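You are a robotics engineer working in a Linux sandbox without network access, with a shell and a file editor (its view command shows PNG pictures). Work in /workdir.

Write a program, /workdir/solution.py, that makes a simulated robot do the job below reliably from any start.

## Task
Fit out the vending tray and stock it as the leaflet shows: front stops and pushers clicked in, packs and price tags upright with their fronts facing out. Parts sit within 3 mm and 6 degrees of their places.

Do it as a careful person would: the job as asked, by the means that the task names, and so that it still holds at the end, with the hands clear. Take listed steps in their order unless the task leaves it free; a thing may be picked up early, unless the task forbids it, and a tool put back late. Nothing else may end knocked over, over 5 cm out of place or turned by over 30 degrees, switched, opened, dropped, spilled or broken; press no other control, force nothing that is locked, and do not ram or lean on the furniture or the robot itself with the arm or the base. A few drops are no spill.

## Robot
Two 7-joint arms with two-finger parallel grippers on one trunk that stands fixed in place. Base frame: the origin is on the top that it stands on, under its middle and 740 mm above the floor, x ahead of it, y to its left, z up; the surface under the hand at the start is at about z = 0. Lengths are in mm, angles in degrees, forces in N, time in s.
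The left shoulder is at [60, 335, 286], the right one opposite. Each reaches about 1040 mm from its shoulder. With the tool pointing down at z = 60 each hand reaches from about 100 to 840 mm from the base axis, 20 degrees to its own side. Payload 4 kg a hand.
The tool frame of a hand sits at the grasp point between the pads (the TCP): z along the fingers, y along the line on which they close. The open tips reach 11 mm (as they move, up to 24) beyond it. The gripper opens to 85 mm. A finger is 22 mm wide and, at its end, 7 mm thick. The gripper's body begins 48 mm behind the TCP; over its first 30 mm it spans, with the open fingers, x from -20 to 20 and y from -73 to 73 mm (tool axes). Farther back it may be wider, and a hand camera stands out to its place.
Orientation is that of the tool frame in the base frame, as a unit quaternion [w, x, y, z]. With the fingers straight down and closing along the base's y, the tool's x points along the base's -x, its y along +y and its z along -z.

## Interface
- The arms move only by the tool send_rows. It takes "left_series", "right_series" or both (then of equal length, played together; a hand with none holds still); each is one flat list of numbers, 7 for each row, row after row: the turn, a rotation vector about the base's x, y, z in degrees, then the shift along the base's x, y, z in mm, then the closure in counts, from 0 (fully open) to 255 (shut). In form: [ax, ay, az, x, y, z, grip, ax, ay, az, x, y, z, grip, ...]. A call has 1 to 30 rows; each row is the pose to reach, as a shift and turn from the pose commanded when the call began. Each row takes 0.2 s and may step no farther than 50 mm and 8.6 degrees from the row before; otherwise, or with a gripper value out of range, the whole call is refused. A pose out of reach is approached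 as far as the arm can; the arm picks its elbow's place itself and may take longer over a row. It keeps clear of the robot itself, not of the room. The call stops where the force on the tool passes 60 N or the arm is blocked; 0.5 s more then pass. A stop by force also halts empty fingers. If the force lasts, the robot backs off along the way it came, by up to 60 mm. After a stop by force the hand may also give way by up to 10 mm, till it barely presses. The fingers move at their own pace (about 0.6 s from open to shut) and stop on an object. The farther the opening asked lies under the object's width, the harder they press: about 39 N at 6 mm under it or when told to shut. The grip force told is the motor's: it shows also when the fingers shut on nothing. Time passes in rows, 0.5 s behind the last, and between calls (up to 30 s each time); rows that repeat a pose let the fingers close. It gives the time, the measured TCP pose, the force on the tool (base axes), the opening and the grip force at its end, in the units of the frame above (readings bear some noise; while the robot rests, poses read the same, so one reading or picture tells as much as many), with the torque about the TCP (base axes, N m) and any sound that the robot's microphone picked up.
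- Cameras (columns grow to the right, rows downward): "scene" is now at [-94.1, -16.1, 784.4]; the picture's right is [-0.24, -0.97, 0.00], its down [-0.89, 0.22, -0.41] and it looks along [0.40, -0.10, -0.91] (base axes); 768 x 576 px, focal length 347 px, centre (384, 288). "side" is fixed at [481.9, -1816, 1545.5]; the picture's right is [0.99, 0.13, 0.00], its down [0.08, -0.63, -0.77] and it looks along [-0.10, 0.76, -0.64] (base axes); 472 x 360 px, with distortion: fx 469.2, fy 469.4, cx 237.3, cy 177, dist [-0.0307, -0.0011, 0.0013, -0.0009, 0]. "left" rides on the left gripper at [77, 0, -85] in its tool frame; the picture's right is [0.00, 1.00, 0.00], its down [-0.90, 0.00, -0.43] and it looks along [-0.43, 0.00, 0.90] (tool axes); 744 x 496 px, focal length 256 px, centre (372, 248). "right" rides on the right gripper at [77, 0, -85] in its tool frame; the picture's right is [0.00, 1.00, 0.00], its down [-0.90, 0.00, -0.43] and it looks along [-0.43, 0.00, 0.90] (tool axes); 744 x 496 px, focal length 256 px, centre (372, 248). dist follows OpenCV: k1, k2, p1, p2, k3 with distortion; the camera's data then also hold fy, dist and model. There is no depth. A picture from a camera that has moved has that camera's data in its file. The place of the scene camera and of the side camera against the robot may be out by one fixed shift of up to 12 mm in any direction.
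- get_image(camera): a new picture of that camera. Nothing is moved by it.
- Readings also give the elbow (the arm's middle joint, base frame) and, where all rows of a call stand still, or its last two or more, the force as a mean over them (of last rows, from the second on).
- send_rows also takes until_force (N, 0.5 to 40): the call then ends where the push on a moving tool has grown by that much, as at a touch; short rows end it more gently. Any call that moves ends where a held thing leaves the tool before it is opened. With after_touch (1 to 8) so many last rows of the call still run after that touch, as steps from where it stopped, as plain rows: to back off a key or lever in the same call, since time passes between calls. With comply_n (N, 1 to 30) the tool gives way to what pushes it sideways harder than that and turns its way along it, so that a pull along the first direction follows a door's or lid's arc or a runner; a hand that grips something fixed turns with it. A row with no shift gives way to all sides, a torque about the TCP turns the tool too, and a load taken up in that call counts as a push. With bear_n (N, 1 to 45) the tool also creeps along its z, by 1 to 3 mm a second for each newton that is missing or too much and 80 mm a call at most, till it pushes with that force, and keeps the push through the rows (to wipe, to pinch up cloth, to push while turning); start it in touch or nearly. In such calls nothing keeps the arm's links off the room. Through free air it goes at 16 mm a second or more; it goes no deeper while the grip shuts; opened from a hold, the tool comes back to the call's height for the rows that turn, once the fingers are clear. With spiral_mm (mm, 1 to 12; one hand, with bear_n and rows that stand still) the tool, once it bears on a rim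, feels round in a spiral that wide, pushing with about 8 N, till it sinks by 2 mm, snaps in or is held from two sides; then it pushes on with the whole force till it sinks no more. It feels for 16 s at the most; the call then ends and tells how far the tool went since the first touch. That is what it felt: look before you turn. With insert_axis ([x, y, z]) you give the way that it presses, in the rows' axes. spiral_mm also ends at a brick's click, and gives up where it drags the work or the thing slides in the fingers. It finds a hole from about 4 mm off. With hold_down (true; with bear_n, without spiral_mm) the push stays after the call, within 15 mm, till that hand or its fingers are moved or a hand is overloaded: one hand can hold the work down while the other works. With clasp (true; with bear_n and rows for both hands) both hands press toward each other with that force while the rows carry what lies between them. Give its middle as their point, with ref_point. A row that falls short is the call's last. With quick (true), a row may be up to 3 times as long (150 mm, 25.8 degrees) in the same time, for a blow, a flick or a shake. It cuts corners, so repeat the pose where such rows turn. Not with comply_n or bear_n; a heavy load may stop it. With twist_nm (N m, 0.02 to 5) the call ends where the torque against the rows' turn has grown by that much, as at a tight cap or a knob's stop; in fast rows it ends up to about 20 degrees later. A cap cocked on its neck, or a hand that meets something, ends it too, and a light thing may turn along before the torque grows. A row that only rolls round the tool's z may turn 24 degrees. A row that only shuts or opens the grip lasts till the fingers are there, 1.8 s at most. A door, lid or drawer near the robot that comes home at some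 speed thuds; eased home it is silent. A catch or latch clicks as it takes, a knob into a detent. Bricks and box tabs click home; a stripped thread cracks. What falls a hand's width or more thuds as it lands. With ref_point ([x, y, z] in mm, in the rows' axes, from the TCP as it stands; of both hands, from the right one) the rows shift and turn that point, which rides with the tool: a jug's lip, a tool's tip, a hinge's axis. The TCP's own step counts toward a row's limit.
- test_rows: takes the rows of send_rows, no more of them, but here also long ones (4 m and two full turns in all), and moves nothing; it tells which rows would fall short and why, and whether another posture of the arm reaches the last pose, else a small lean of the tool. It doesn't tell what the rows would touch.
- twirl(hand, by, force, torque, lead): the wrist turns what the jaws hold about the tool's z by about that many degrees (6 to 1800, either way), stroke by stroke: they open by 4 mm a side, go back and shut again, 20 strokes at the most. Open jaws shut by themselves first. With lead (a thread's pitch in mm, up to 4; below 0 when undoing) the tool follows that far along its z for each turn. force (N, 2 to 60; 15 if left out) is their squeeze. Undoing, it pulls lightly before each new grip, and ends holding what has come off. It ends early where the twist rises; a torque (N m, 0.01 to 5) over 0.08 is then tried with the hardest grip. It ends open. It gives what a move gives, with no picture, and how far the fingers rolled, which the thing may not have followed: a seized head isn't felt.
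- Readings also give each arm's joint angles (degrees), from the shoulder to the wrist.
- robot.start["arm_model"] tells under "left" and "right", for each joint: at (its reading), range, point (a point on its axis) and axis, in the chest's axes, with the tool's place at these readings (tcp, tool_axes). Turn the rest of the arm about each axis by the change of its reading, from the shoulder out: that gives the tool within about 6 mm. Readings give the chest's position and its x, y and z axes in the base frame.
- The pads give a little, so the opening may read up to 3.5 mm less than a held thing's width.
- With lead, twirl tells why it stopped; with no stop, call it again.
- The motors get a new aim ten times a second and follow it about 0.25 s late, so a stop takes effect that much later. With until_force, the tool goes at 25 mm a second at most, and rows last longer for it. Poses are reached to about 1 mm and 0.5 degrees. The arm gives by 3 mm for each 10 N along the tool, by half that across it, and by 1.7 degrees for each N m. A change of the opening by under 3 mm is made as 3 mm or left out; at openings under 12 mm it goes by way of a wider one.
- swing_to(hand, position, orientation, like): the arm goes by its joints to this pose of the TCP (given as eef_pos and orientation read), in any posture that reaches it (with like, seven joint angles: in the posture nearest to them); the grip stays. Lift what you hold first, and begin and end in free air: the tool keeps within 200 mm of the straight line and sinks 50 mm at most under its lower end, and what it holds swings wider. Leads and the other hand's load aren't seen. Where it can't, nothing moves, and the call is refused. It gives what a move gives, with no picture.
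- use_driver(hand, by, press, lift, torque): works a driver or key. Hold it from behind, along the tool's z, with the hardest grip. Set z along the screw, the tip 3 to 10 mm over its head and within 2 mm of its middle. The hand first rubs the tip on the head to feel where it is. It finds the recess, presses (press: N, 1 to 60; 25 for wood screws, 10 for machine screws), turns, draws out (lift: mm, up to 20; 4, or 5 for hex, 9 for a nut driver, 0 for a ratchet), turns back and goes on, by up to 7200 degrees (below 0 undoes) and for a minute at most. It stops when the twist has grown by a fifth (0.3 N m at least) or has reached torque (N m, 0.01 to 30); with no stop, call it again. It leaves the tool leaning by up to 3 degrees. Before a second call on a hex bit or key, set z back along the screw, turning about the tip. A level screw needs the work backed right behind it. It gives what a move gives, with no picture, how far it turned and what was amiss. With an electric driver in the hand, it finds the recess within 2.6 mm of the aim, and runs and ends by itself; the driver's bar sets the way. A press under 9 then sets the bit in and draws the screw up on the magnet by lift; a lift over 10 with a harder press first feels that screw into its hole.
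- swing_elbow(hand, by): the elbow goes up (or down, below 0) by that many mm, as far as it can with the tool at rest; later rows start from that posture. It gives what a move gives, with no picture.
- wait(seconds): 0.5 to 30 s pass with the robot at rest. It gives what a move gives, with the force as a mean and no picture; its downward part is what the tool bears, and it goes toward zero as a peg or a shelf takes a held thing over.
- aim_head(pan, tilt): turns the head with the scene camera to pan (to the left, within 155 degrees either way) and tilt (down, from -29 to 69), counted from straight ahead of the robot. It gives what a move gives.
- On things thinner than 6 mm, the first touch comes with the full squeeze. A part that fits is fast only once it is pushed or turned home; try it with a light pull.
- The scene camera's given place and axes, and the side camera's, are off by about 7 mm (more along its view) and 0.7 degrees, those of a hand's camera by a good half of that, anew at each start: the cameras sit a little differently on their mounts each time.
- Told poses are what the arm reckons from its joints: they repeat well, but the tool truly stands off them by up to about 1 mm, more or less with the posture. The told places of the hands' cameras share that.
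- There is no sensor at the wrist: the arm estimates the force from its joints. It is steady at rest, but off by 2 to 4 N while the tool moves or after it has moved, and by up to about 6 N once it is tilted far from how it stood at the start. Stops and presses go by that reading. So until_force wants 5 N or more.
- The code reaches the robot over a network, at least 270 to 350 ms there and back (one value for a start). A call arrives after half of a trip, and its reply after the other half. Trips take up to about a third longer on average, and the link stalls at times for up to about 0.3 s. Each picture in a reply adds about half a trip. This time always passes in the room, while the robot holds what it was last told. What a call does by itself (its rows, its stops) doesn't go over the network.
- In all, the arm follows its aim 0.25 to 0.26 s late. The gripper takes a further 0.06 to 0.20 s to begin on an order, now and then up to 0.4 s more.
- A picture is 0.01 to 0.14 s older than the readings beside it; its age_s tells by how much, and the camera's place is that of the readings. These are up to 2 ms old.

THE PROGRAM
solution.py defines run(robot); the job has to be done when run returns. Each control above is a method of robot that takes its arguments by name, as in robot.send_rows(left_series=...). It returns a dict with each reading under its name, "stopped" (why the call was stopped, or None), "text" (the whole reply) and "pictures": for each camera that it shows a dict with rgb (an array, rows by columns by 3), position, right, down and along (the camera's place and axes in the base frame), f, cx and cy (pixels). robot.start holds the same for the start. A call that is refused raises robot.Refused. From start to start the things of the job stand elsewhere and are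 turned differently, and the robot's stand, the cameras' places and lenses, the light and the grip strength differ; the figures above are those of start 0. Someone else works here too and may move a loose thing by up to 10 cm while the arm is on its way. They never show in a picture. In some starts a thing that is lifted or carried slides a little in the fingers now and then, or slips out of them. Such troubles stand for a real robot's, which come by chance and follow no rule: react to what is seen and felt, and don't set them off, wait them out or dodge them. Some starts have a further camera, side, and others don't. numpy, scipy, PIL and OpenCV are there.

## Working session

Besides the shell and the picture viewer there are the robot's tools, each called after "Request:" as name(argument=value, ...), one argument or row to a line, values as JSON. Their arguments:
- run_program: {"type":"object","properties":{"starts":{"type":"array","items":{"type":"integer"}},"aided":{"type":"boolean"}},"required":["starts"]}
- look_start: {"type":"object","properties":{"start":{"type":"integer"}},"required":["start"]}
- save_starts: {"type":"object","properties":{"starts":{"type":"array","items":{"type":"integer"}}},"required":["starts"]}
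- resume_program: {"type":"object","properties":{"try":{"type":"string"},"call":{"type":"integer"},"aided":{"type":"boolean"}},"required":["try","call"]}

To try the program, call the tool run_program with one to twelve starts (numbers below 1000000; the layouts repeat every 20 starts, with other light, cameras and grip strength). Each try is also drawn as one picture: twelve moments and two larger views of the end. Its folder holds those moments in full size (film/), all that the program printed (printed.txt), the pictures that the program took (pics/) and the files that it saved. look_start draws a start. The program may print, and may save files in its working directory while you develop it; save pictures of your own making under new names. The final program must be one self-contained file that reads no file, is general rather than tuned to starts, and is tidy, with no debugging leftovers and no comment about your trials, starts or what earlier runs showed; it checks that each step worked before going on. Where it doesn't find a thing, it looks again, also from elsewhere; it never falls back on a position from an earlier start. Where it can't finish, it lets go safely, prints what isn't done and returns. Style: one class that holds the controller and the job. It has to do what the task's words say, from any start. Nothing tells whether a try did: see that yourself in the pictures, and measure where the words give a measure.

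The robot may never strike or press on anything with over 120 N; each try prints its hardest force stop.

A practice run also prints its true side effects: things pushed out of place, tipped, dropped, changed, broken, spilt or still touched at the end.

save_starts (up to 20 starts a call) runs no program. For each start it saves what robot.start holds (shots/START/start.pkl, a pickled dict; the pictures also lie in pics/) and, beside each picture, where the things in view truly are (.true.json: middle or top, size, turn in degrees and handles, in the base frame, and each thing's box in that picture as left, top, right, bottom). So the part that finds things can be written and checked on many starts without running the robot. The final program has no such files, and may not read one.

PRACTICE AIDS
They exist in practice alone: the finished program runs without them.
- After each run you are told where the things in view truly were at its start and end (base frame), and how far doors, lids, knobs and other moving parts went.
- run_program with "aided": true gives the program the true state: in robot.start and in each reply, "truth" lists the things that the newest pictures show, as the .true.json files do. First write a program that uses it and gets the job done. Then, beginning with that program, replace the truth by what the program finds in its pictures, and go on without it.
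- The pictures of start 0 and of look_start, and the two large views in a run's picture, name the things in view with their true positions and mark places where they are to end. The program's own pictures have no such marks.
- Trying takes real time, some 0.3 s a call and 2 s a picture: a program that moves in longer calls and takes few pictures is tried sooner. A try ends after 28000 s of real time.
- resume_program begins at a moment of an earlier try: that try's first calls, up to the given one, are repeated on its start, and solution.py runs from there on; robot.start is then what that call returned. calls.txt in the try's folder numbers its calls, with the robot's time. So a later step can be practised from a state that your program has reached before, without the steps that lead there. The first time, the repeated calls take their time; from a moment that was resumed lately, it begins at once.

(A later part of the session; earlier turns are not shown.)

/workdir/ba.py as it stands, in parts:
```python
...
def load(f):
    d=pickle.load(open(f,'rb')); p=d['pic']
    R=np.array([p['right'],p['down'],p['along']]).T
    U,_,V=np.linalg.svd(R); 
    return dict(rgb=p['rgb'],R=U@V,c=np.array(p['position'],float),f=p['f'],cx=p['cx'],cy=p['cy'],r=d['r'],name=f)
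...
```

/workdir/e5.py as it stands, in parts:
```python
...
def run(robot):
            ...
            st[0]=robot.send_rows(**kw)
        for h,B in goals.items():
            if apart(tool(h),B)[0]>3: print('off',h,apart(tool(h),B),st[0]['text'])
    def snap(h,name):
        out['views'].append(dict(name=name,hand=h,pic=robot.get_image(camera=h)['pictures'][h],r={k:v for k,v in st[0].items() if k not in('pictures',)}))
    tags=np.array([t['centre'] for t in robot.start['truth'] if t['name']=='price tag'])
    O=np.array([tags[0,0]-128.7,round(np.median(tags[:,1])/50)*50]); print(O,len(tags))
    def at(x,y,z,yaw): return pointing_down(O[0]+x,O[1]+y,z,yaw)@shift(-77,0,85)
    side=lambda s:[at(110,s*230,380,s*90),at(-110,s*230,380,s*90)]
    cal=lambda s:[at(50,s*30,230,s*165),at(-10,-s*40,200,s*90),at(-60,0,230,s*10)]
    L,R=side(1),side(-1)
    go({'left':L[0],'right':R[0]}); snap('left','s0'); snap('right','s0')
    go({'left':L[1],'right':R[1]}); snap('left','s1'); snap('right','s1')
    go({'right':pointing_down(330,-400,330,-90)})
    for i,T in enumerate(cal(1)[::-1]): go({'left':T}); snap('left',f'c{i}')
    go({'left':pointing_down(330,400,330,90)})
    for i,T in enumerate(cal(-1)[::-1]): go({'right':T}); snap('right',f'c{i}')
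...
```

```bash
cd /workdir; ls -l --time-style=full-iso runs/*/survey.pkl runs/00[6-9]*/solution.py | awk '{print $7,$9}'
```

```text
03:28:45.937356537 runs/006_start10/solution.py
03:29:49.073424111 runs/006_start10/survey.pkl
03:28:46.419986092 runs/006_start14/solution.py
03:29:45.881423976 runs/006_start14/survey.pkl
03:28:46.296714624 runs/006_start2/solution.py
03:29:39.793423719 runs/006_start2/survey.pkl
03:28:46.065966849 runs/006_start3/solution.py
03:29:39.621423712 runs/006_start3/survey.pkl
```

```bash
cd /workdir
sed -i 's/at(-110,s\*230,380,s\*90)/at(max(-110,230-O[0]),s*230,380,s*90)/' e5.py; cat src/a_geom.py e5.py > solution.py
```

```text
(no output)
```

Request:
run_program(
  starts=[0,1,7,8,12,13,15,17,18,19],
  aided=true,
)

```text
start 0: the program ran to its end; ended at 36 s after 20 calls; force stops 0; side effects: none; picture: runs/007_start0/film.png
truly, at the start (base frame, mm): lane divider middle [342.0, 252.0, 2.0], turned 88.0 degrees; lane divider middle [348.0, 177.0, 24.0], turned -90.0 degrees; lane divider middle [348.0, 143.0, 24.0], turned -90.0 degrees; lane divider middle [360.0, 73.0, 6.0], turned 128.0 degrees; price tag middle [413.0, -175.0, 20.0], turned -90.0 degrees; small battery pack middle [164.0, -353.0, 37.0], turned -111.0 degrees; small battery pack middle [138.0, -277.0, 37.0], turned -56.0 degrees; price tag middle [413.0, -25.0, 20.0], turned -90.0 degrees; wall charger pack middle [435.0, -387.0, 53.0], turned -58.0 degrees; price tag middle [413.0, -100.0, 20.0], turned -90.0 degrees; data cable pack middle [424.0, -280.0, 37.0], turned -96.0 degrees; data cable pack middle [310.0, -362.0, 37.0], turned -131.0 degrees; front stop middle [162.0, 125.0, 3.0], turned 72.0 degrees; lane pusher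 middle [278.0, 308.0, 25.0], turned -86.0 degrees; front stop middle [207.0, 211.0, 15.0], turned -65.0 degrees; lane pusher middle [395.0, 295.0, 25.0], turned -119.0 degrees
truly, at the end (base frame, mm): lane divider middle [342.0, 252.0, 2.0], turned 88.0 degrees; lane divider middle [348.0, 177.0, 24.0], turned -90.0 degrees; lane divider middle [348.0, 143.0, 24.0], turned -90.0 degrees; lane divider middle [360.0, 73.0, 6.0], turned 128.0 degrees; price tag middle [413.0, -175.0, 20.0], turned -90.0 degrees; small battery pack middle [164.0, -353.0, 37.0], turned -111.0 degrees; small battery pack middle [138.0, -277.0, 37.0], turned -56.0 degrees; price tag middle [413.0, -25.0, 20.0], turned -90.0 degrees; wall charger pack middle [435.0, -387.0, 53.0], turned -58.0 degrees; price tag middle [413.0, -100.0, 20.0], turned -90.0 degrees; data cable pack middle [424.0, -280.0, 37.0], turned -96.0 degrees; data cable pack middle [310.0, -362.0, 37.0], turned -131.0 degrees; front stop middle [162.0, 125.0, 3.0], turned 72.0 degrees; lane pusher middle [278.0, 308.0, 25.0], turned -86.0 degrees; front stop middle [207.0, 211.0, 15.0], turned -65.0 degrees; lane pusher middle [395.0, 295.0, 25.0], turned -119.0 degrees
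[ 284.3 -100. ] 3

start 1: the program ran to its end; ended at 36 s after 20 calls; force stops 0; side effects: none; picture: runs/007_start1/film.png
truly, at the start (base frame, mm): lane divider middle [395.0, 319.0, 24.0], turned -80.0 degrees; lane divider middle [398.0, 277.0, 24.0], turned -90.0 degrees; lane divider middle [397.0, 243.0, 24.0], turned -90.0 degrees; lane divider middle [408.0, 181.0, 20.0], turned -97.0 degrees; price tag middle [463.0, -75.0, 20.0], turned -90.0 degrees; small battery pack middle [286.0, -227.0, 37.0], turned 103.0 degrees; small battery pack middle [181.0, -234.0, 37.0], turned -127.0 degrees; price tag middle [463.0, 75.0, 20.0], turned -90.0 degrees; wall charger pack middle [503.0, -381.0, 53.0], turned 72.0 degrees; price tag middle [463.0, 0.0, 20.0], turned -90.0 degrees; data cable pack middle [375.0, -210.0, 37.0], turned -121.0 degrees; data cable pack middle [438.0, -198.0, 37.0], turned -66.0 degrees; front stop middle [155.0, 184.0, 15.0], turned -62.0 degrees; lane pusher middle [372.0, 377.0, 25.0], turned -64.0 degrees; front stop middle [282.0, 230.0, 15.0], turned -101.0 degrees; lane pusher middle [526.0, 346.0, 25.0], turned -118.0 degrees
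truly, at the end (base frame, mm): lane divider middle [395.0, 319.0, 24.0], turned -80.0 degrees; lane divider middle [398.0, 277.0, 24.0], turned -90.0 degrees; lane divider middle [397.0, 243.0, 24.0], turned -90.0 degrees; lane divider middle [408.0, 181.0, 20.0], turned -97.0 degrees; price tag middle [463.0, -75.0, 20.0], turned -90.0 degrees; small battery pack middle [286.0, -227.0, 37.0], turned 103.0 degrees; small battery pack middle [181.0, -234.0, 37.0], turned -127.0 degrees; price tag middle [463.0, 75.0, 20.0], turned -90.0 degrees; wall charger pack middle [503.0, -381.0, 53.0], turned 72.0 degrees; price tag middle [463.0, 0.0, 20.0], turned -90.0 degrees; data cable pack middle [375.0, -210.0, 37.0], turned -121.0 degrees; data cable pack middle [438.0, -198.0, 37.0], turned -66.0 degrees; front stop middle [155.0, 184.0, 15.0], turned -62.0 degrees; lane pusher middle [372.0, 377.0, 25.0], turned -64.0 degrees; front stop middle [282.0, 230.0, 15.0], turned -101.0 degrees; lane pusher middle [526.0, 346.0, 25.0], turned -118.0 degrees
[334.3   0. ] 3

start 7: the program ran to its end; ended at 35 s after 20 calls; force stops 0; side effects: none; picture: runs/007_start7/film.png
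truly, at the start (base frame, mm): lane divider middle [410.0, 249.0, 2.0], turned 73.0 degrees; lane divider middle [398.0, 177.0, 24.0], turned -90.0 degrees; lane divider middle [398.0, 143.0, 24.0], turned -90.0 degrees; lane divider middle [398.0, 109.0, 24.0], turned -90.0 degrees; price tag middle [463.0, -175.0, 20.0], turned -90.0 degrees; small battery pack middle [236.0, -325.0, 37.0], turned -79.0 degrees; small battery pack middle [290.0, -349.0, 37.0], turned -110.0 degrees; price tag middle [463.0, -25.0, 20.0], turned -90.0 degrees; wall charger pack middle [351.0, -503.0, 53.0], turned -96.0 degrees; price tag middle [463.0, -100.0, 20.0], turned -90.0 degrees; data cable pack middle [388.0, -330.0, 37.0], turned -84.0 degrees; data cable pack middle [455.0, -322.0, 37.0], turned -117.0 degrees; front stop middle [171.0, 67.0, 3.0], turned -109.0 degrees; lane pusher middle [238.0, 320.0, 25.0], turned -70.0 degrees; front stop middle [262.0, 203.0, 15.0], turned -74.0 degrees; lane pusher middle [572.0, 175.0, 25.0], turned -114.0 degrees
truly, at the end (base frame, mm): lane divider middle [410.0, 249.0, 2.0], turned 73.0 degrees; lane divider middle [398.0, 177.0, 24.0], turned -90.0 degrees; lane divider middle [398.0, 143.0, 24.0], turned -90.0 degrees; lane divider middle [398.0, 109.0, 24.0], turned -90.0 degrees; price tag middle [463.0, -175.0, 20.0], turned -90.0 degrees; small battery pack middle [236.0, -325.0, 37.0], turned -79.0 degrees; small battery pack middle [290.0, -349.0, 37.0], turned -110.0 degrees; price tag middle [463.0, -25.0, 20.0], turned -90.0 degrees; wall charger pack middle [351.0, -503.0, 53.0], turned -96.0 degrees; price tag middle [463.0, -100.0, 20.0], turned -90.0 degrees; data cable pack middle [388.0, -330.0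, 37.0], turned -84.0 degrees; data cable pack middle [455.0, -322.0, 37.0], turned -117.0 degrees; front stop middle [171.0, 67.0, 3.0], turned -109.0 degrees; lane pusher middle [238.0, 320.0, 25.0], turned -70.0 degrees; front stop middle [262.0, 203.0, 15.0], turned -74.0 degrees; lane pusher middle [572.0, 175.0, 25.0], turned -114.0 degrees
[ 334.3 -100. ] 3

start 8: the program ran to its end; ended at 41 s after 21 calls; force stops 0; side effects: none; picture: runs/007_start8/film.png
truly, at the start (base frame, mm): lane divider middle [401.0, 402.0, 2.0], turned 87.0 degrees; lane divider middle [398.0, 327.0, 24.0], turned -90.0 degrees; lane divider middle [398.0, 293.0, 24.0], turned -90.0 degrees; lane divider middle [398.0, 259.0, 24.0], turned -90.0 degrees; price tag middle [463.0, -25.0, 20.0], turned -90.0 degrees; small battery pack middle [202.0, -166.0, 37.0], turned -120.0 degrees; small battery pack middle [286.0, -185.0, 37.0], turned -90.0 degrees; price tag middle [463.0, 125.0, 20.0], turned -90.0 degrees; wall charger pack middle [424.0, -213.0, 53.0], turned -84.0 degrees; price tag middle [463.0, 50.0, 20.0], turned -90.0 degrees; data cable pack middle [335.0, -162.0, 37.0], turned -88.0 degrees; data cable pack middle [342.0, -257.0, 37.0], turned -106.0 degrees; front stop middle [208.0, 252.0, 15.0], turned -80.0 degrees; lane pusher middle [367.0, 462.0, 25.0], turned -87.0 degrees; front stop middle [154.0, 297.0, 15.0], turned -112.0 degrees; lane pusher middle [435.0, 445.0, 25.0], turned -86.0 degrees
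truly, at the end (base frame, mm): lane divider middle [401.0, 402.0, 2.0], turned 87.0 degrees; lane divider middle [398.0, 327.0, 24.0], turned -90.0 degrees; lane divider middle [398.0, 293.0, 24.0], turned -90.0 degrees; lane divider middle [398.0, 259.0, 24.0], turned -90.0 degrees; price tag middle [463.0, -25.0, 20.0], turned -90.0 degrees; small battery pack middle [202.0, -166.0, 37.0], turned -120.0 degrees; small battery pack middle [286.0, -185.0, 37.0], turned -90.0 degrees; price tag middle [463.0, 125.0, 20.0], turned -90.0 degrees; wall charger pack middle [424.0, -213.0, 53.0], turned -84.0 degrees; price tag middle [463.0, 50.0, 20.0], turned -90.0 degrees; data cable pack middle [335.0, -162.0, 37.0], turned -88.0 degrees; data cable pack middle [342.0, -257.0, 37.0], turned -106.0 degrees; front stop middle [208.0, 252.0, 15.0], turned -80.0 degrees; lane pusher middle [367.0, 462.0, 25.0], turned -87.0 degrees; front stop middle [154.0, 297.0, 15.0], turned -112.0 degrees; lane pusher middle [435.0, 445.0, 25.0], turned -86.0 degrees
[334.3  50. ] 3

start 12: the program ran to its end; ended at 34 s after 20 calls; force stops 0; side effects: none; picture: runs/007_start12/film.png
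truly, at the start (base frame, mm): lane divider middle [298.0, 287.0, 20.0], turned -94.0 degrees; lane divider middle [298.0, 227.0, 24.0], turned -90.0 degrees; lane divider middle [298.0, 193.0, 24.0], turned -90.0 degrees; lane divider middle [338.0, 122.0, 20.0], turned -91.0 degrees; price tag middle [363.0, -125.0, 20.0], turned -90.0 degrees; small battery pack middle [115.0, -251.0, 37.0], turned -112.0 degrees; small battery pack middle [303.0, -301.0, 37.0], turned -98.0 degrees; price tag middle [363.0, 25.0, 20.0], turned -90.0 degrees; wall charger pack middle [354.0, -427.0, 53.0], turned -102.0 degrees; price tag middle [363.0, -50.0, 20.0], turned -90.0 degrees; data cable pack middle [339.0, -227.0, 37.0], turned -149.0 degrees; data cable pack middle [160.0, -324.0, 37.0], turned -58.0 degrees; front stop middle [161.0, 164.0, 15.0], turned -104.0 degrees; lane pusher middle [135.0, 239.0, 25.0], turned -74.0 degrees; front stop middle [183.0, 296.0, 15.0], turned -103.0 degrees; lane pusher middle [447.0, 251.0, 25.0], turned -102.0 degrees
truly, at the end (base frame, mm): lane divider middle [298.0, 287.0, 20.0], turned -94.0 degrees; lane divider middle [298.0, 227.0, 24.0], turned -90.0 degrees; lane divider middle [298.0, 193.0, 24.0], turned -90.0 degrees; lane divider middle [338.0, 122.0, 20.0], turned -91.0 degrees; price tag middle [363.0, -125.0, 20.0], turned -90.0 degrees; small battery pack middle [115.0, -251.0, 37.0], turned -112.0 degrees; small battery pack middle [303.0, -301.0, 37.0], turned -98.0 degrees; price tag middle [363.0, 25.0, 20.0], turned -90.0 degrees; wall charger pack middle [354.0, -427.0, 53.0], turned -102.0 degrees; price tag middle [363.0, -50.0, 20.0], turned -90.0 degrees; data cable pack middle [339.0, -227.0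, 37.0], turned -149.0 degrees; data cable pack middle [160.0, -324.0, 37.0], turned -58.0 degrees; front stop middle [161.0, 164.0, 15.0], turned -104.0 degrees; lane pusher middle [135.0, 239.0, 25.0], turned -74.0 degrees; front stop middle [183.0, 296.0, 15.0], turned -103.0 degrees; lane pusher middle [447.0, 251.0, 25.0], turned -102.0 degrees
[234.3 -50. ] 3

start 13: the program ran to its end; ended at 35 s after 20 calls; force stops 0; side effects: none; picture: runs/007_start13/film.png
truly, at the start (base frame, mm): lane divider middle [405.0, 285.0, 20.0], turned -87.0 degrees; lane divider middle [412.0, 261.0, 24.0], turned -90.0 degrees; lane divider middle [398.0, 193.0, 24.0], turned -90.0 degrees; lane divider middle [403.0, 130.0, 20.0], turned -91.0 degrees; price tag middle [463.0, -125.0, 20.0], turned -90.0 degrees; small battery pack middle [215.0, -260.0, 37.0], turned -110.0 degrees; small battery pack middle [248.0, -370.0, 37.0], turned -101.0 degrees; price tag middle [463.0, 25.0, 20.0], turned -90.0 degrees; wall charger pack middle [437.0, -358.0, 53.0], turned -106.0 degrees; price tag middle [463.0, -50.0, 20.0], turned -90.0 degrees; data cable pack middle [438.0, -259.0, 37.0], turned -88.0 degrees; data cable pack middle [312.0, -279.0, 37.0], turned -1.0 degrees; front stop middle [186.0, 102.0, 15.0], turned -93.0 degrees; lane pusher middle [336.0, 337.0, 25.0], turned -86.0 degrees; front stop middle [271.0, 218.0, 15.0], turned -79.0 degrees; lane pusher middle [384.0, 374.0, 25.0], turned -72.0 degrees
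truly, at the end (base frame, mm): lane divider middle [405.0, 285.0, 20.0], turned -87.0 degrees; lane divider middle [412.0, 261.0, 24.0], turned -90.0 degrees; lane divider middle [398.0, 193.0, 24.0], turned -90.0 degrees; lane divider middle [403.0, 130.0, 20.0], turned -91.0 degrees; price tag middle [463.0, -125.0, 20.0], turned -90.0 degrees; small battery pack middle [215.0, -260.0, 37.0], turned -110.0 degrees; small battery pack middle [248.0, -370.0, 37.0], turned -101.0 degrees; price tag middle [463.0, 25.0, 20.0], turned -90.0 degrees; wall charger pack middle [437.0, -358.0, 53.0], turned -106.0 degrees; price tag middle [463.0, -50.0, 20.0], turned -90.0 degrees; data cable pack middle [438.0, -259.0, 37.0], turned -88.0 degrees; data cable pack middle [312.0, -279.0, 37.0], turned -1.0 degrees; front stop middle [186.0, 102.0, 15.0], turned -93.0 degrees; lane pusher middle [336.0, 337.0, 25.0], turned -86.0 degrees; front stop middle [271.0, 218.0, 15.0], turned -79.0 degrees; lane pusher middle [384.0, 374.0, 25.0], turned -72.0 degrees
[334.3 -50. ] 3

start 15: the program ran to its end; ended at 36 s after 20 calls; force stops 0; side effects: none; picture: runs/007_start15/film.png
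truly, at the start (base frame, mm): lane divider middle [407.0, 234.0, 20.0], turned -93.0 degrees; lane divider middle [398.0, 177.0, 24.0], turned -90.0 degrees; lane divider middle [409.0, 82.0, 20.0], turned -89.0 degrees; lane divider middle [398.0, 109.0, 24.0], turned -90.0 degrees; price tag middle [463.0, -175.0, 20.0], turned -90.0 degrees; small battery pack middle [240.0, -305.0, 37.0], turned -83.0 degrees; small battery pack middle [149.0, -323.0, 37.0], turned -85.0 degrees; price tag middle [463.0, -25.0, 20.0], turned -90.0 degrees; wall charger pack middle [527.0, -423.0, 53.0], turned -105.0 degrees; price tag middle [463.0, -100.0, 20.0], turned -90.0 degrees; data cable pack middle [408.0, -314.0, 37.0], turned 165.0 degrees; data cable pack middle [312.0, -303.0, 37.0], turned -81.0 degrees; front stop middle [143.0, -35.0, 3.0], turned -111.0 degrees; lane pusher middle [485.0, 281.0, 25.0], turned -58.0 degrees; front stop middle [153.0, 194.0, 15.0], turned -115.0 degrees; lane pusher middle [559.0, 251.0, 25.0], turned -83.0 degrees
truly, at the end (base frame, mm): lane divider middle [407.0, 234.0, 20.0], turned -93.0 degrees; lane divider middle [398.0, 177.0, 24.0], turned -90.0 degrees; lane divider middle [409.0, 82.0, 20.0], turned -89.0 degrees; lane divider middle [398.0, 109.0, 24.0], turned -90.0 degrees; price tag middle [463.0, -175.0, 20.0], turned -90.0 degrees; small battery pack middle [240.0, -305.0, 37.0], turned -83.0 degrees; small battery pack middle [149.0, -323.0, 37.0], turned -85.0 degrees; price tag middle [463.0, -25.0, 20.0], turned -90.0 degrees; wall charger pack middle [527.0, -423.0, 53.0], turned -105.0 degrees; price tag middle [463.0, -100.0, 20.0], turned -90.0 degrees; data cable pack middle [408.0, -314.0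, 37.0], turned 165.0 degrees; data cable pack middle [312.0, -303.0, 37.0], turned -81.0 degrees; front stop middle [143.0, -35.0, 3.0], turned -111.0 degrees; lane pusher middle [485.0, 281.0, 25.0], turned -58.0 degrees; front stop middle [153.0, 194.0, 15.0], turned -115.0 degrees; lane pusher middle [559.0, 251.0, 25.0], turned -83.0 degrees
[ 334.3 -100. ] 3

start 17: the program ran to its end; ended at 34 s after 20 calls; force stops 0; side effects: none; picture: runs/007_start17/film.png
truly, at the start (base frame, mm): lane divider middle [349.0, 333.0, 20.0], turned -90.0 degrees; lane divider middle [348.0, 277.0, 24.0], turned -90.0 degrees; lane divider middle [348.0, 243.0, 24.0], turned -90.0 degrees; lane divider middle [359.0, 168.0, 5.0], turned -90.0 degrees; price tag middle [413.0, -75.0, 20.0], turned -90.0 degrees; small battery pack middle [145.0, -199.0, 37.0], turned -85.0 degrees; small battery pack middle [142.0, -266.0, 37.0], turned -150.0 degrees; price tag middle [413.0, 75.0, 20.0], turned -90.0 degrees; wall charger pack middle [459.0, -379.0, 53.0], turned 31.0 degrees; price tag middle [413.0, 0.0, 20.0], turned -90.0 degrees; data cable pack middle [234.0, -212.0, 37.0], turned -74.0 degrees; data cable pack middle [306.0, -214.0, 37.0], turned -82.0 degrees; front stop middle [114.0, 84.0, 3.0], turned -81.0 degrees; lane pusher middle [325.0, 415.0, 25.0], turned -84.0 degrees; front stop middle [167.0, 211.0, 15.0], turned -87.0 degrees; lane pusher middle [461.0, 296.0, 25.0], turned -98.0 degrees
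truly, at the end (base frame, mm): lane divider middle [349.0, 333.0, 20.0], turned -90.0 degrees; lane divider middle [348.0, 277.0, 24.0], turned -90.0 degrees; lane divider middle [348.0, 243.0, 24.0], turned -90.0 degrees; lane divider middle [359.0, 168.0, 5.0], turned -90.0 degrees; price tag middle [413.0, -75.0, 20.0], turned -90.0 degrees; small battery pack middle [145.0, -199.0, 37.0], turned -85.0 degrees; small battery pack middle [142.0, -266.0, 37.0], turned -150.0 degrees; price tag middle [413.0, 75.0, 20.0], turned -90.0 degrees; wall charger pack middle [459.0, -379.0, 53.0], turned 31.0 degrees; price tag middle [413.0, 0.0, 20.0], turned -90.0 degrees; data cable pack middle [234.0, -212.0, 37.0], turned -74.0 degrees; data cable pack middle [306.0, -214.0, 37.0], turned -82.0 degrees; front stop middle [114.0, 84.0, 3.0], turned -81.0 degrees; lane pusher middle [325.0, 415.0, 25.0], turned -84.0 degrees; front stop middle [167.0, 211.0, 15.0], turned -87.0 degrees; lane pusher middle [461.0, 296.0, 25.0], turned -98.0 degrees
[284.3   0. ] 3

start 18: the program ran to its end; ended at 35 s after 20 calls; force stops 0; side effects: none; picture: runs/007_start18/film.png
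truly, at the start (base frame, mm): lane divider middle [395.0, 291.0, 20.0], turned -92.0 degrees; lane divider middle [398.0, 227.0, 24.0], turned -90.0 degrees; lane divider middle [398.0, 193.0, 24.0], turned -90.0 degrees; lane divider middle [421.0, 120.0, 5.0], turned -131.0 degrees; price tag middle [463.0, -125.0, 20.0], turned -90.0 degrees; small battery pack middle [272.0, -280.0, 37.0], turned 62.0 degrees; small battery pack middle [152.0, -253.0, 37.0], turned -104.0 degrees; price tag middle [463.0, 25.0, 20.0], turned -90.0 degrees; wall charger pack middle [453.0, -415.0, 53.0], turned -83.0 degrees; price tag middle [463.0, -50.0, 20.0], turned -90.0 degrees; data cable pack middle [445.0, -271.0, 37.0], turned -120.0 degrees; data cable pack middle [362.0, -285.0, 37.0], turned -106.0 degrees; front stop middle [266.0, 157.0, 3.0], turned -178.0 degrees; lane pusher middle [365.0, 375.0, 25.0], turned -110.0 degrees; front stop middle [224.0, 276.0, 15.0], turned -130.0 degrees; lane pusher middle [509.0, 313.0, 25.0], turned -100.0 degrees
truly, at the end (base frame, mm): lane divider middle [395.0, 291.0, 20.0], turned -92.0 degrees; lane divider middle [398.0, 227.0, 24.0], turned -90.0 degrees; lane divider middle [398.0, 193.0, 24.0], turned -90.0 degrees; lane divider middle [421.0, 120.0, 5.0], turned -131.0 degrees; price tag middle [463.0, -125.0, 20.0], turned -90.0 degrees; small battery pack middle [272.0, -280.0, 37.0], turned 62.0 degrees; small battery pack middle [152.0, -253.0, 37.0], turned -104.0 degrees; price tag middle [463.0, 25.0, 20.0], turned -90.0 degrees; wall charger pack middle [453.0, -415.0, 53.0], turned -83.0 degrees; price tag middle [463.0, -50.0, 20.0], turned -90.0 degrees; data cable pack middle [445.0, -271.0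, 37.0], turned -120.0 degrees; data cable pack middle [362.0, -285.0, 37.0], turned -106.0 degrees; front stop middle [266.0, 157.0, 3.0], turned -178.0 degrees; lane pusher middle [365.0, 375.0, 25.0], turned -110.0 degrees; front stop middle [224.0, 276.0, 15.0], turned -130.0 degrees; lane pusher middle [509.0, 313.0, 25.0], turned -100.0 degrees
[334.3 -50. ] 3

start 19: the program ran to its end; ended at 35 s after 20 calls; force stops 0; side effects: none; picture: runs/007_start19/film.png
truly, at the start (base frame, mm): lane divider middle [462.0, 298.0, 2.0], turned 100.0 degrees; lane divider middle [398.0, 227.0, 24.0], turned -90.0 degrees; lane divider middle [398.0, 193.0, 24.0], turned -90.0 degrees; lane divider middle [398.0, 131.0, 20.0], turned -84.0 degrees; price tag middle [463.0, -125.0, 20.0], turned -90.0 degrees; small battery pack middle [162.0, -187.0, 37.0], turned -138.0 degrees; small battery pack middle [165.0, -343.0, 37.0], turned -58.0 degrees; price tag middle [463.0, 25.0, 20.0], turned -90.0 degrees; wall charger pack middle [393.0, -454.0, 53.0], turned -56.0 degrees; price tag middle [463.0, -50.0, 20.0], turned -90.0 degrees; data cable pack middle [402.0, -284.0, 37.0], turned -14.0 degrees; data cable pack middle [241.0, -325.0, 37.0], turned 175.0 degrees; front stop middle [151.0, 60.0, 3.0], turned -150.0 degrees; lane pusher middle [359.0, 359.0, 25.0], turned -88.0 degrees; front stop middle [163.0, 205.0, 15.0], turned -90.0 degrees; lane pusher middle [419.0, 367.0, 25.0], turned -118.0 degrees
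truly, at the end (base frame, mm): lane divider middle [462.0, 298.0, 2.0], turned 100.0 degrees; lane divider middle [398.0, 227.0, 24.0], turned -90.0 degrees; lane divider middle [398.0, 193.0, 24.0], turned -90.0 degrees; lane divider middle [398.0, 131.0, 20.0], turned -84.0 degrees; price tag middle [463.0, -125.0, 20.0], turned -90.0 degrees; small battery pack middle [162.0, -187.0, 37.0], turned -138.0 degrees; small battery pack middle [165.0, -343.0, 37.0], turned -58.0 degrees; price tag middle [463.0, 25.0, 20.0], turned -90.0 degrees; wall charger pack middle [393.0, -454.0, 53.0], turned -56.0 degrees; price tag middle [463.0, -50.0, 20.0], turned -90.0 degrees; data cable pack middle [402.0, -284.0, 37.0], turned -14.0 degrees; data cable pack middle [241.0, -325.0, 37.0], turned 175.0 degrees; front stop middle [151.0, 60.0, 3.0], turned -150.0 degrees; lane pusher middle [359.0, 359.0, 25.0], turned -88.0 degrees; front stop middle [163.0, 205.0, 15.0], turned -90.0 degrees; lane pusher middle [419.0, 367.0, 25.0], turned -118.0 degrees
[334.3 -50. ] 3
```

```bash
cd /workdir; python3 - <<'E'
import pickle,glob,cv2,numpy as np
fs=sorted(glob.glob('runs/00[67]*/survey.pkl'))
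ims=[]
for f in fs:
    d=pickle.load(open(f,'rb')); v=[v for v in d['views'] if v['hand']=='left' and v['name']=='s0'][0]
    im=np.ascontiguousarray(v['pic']['rgb'][:290,130:630,::-1][::-1,::-1]); cv2.putText(im,f.split('start')[1][:-11],(5,20),0,.7,(0,0,255),2); ims.append(im)
ims=ims[:12]
cv2.imwrite('pics/a.png',np.vstack([np.hstack(ims[i:i+3]) for i in range(0,12,3)]))
E
```

```text
(no output)
```

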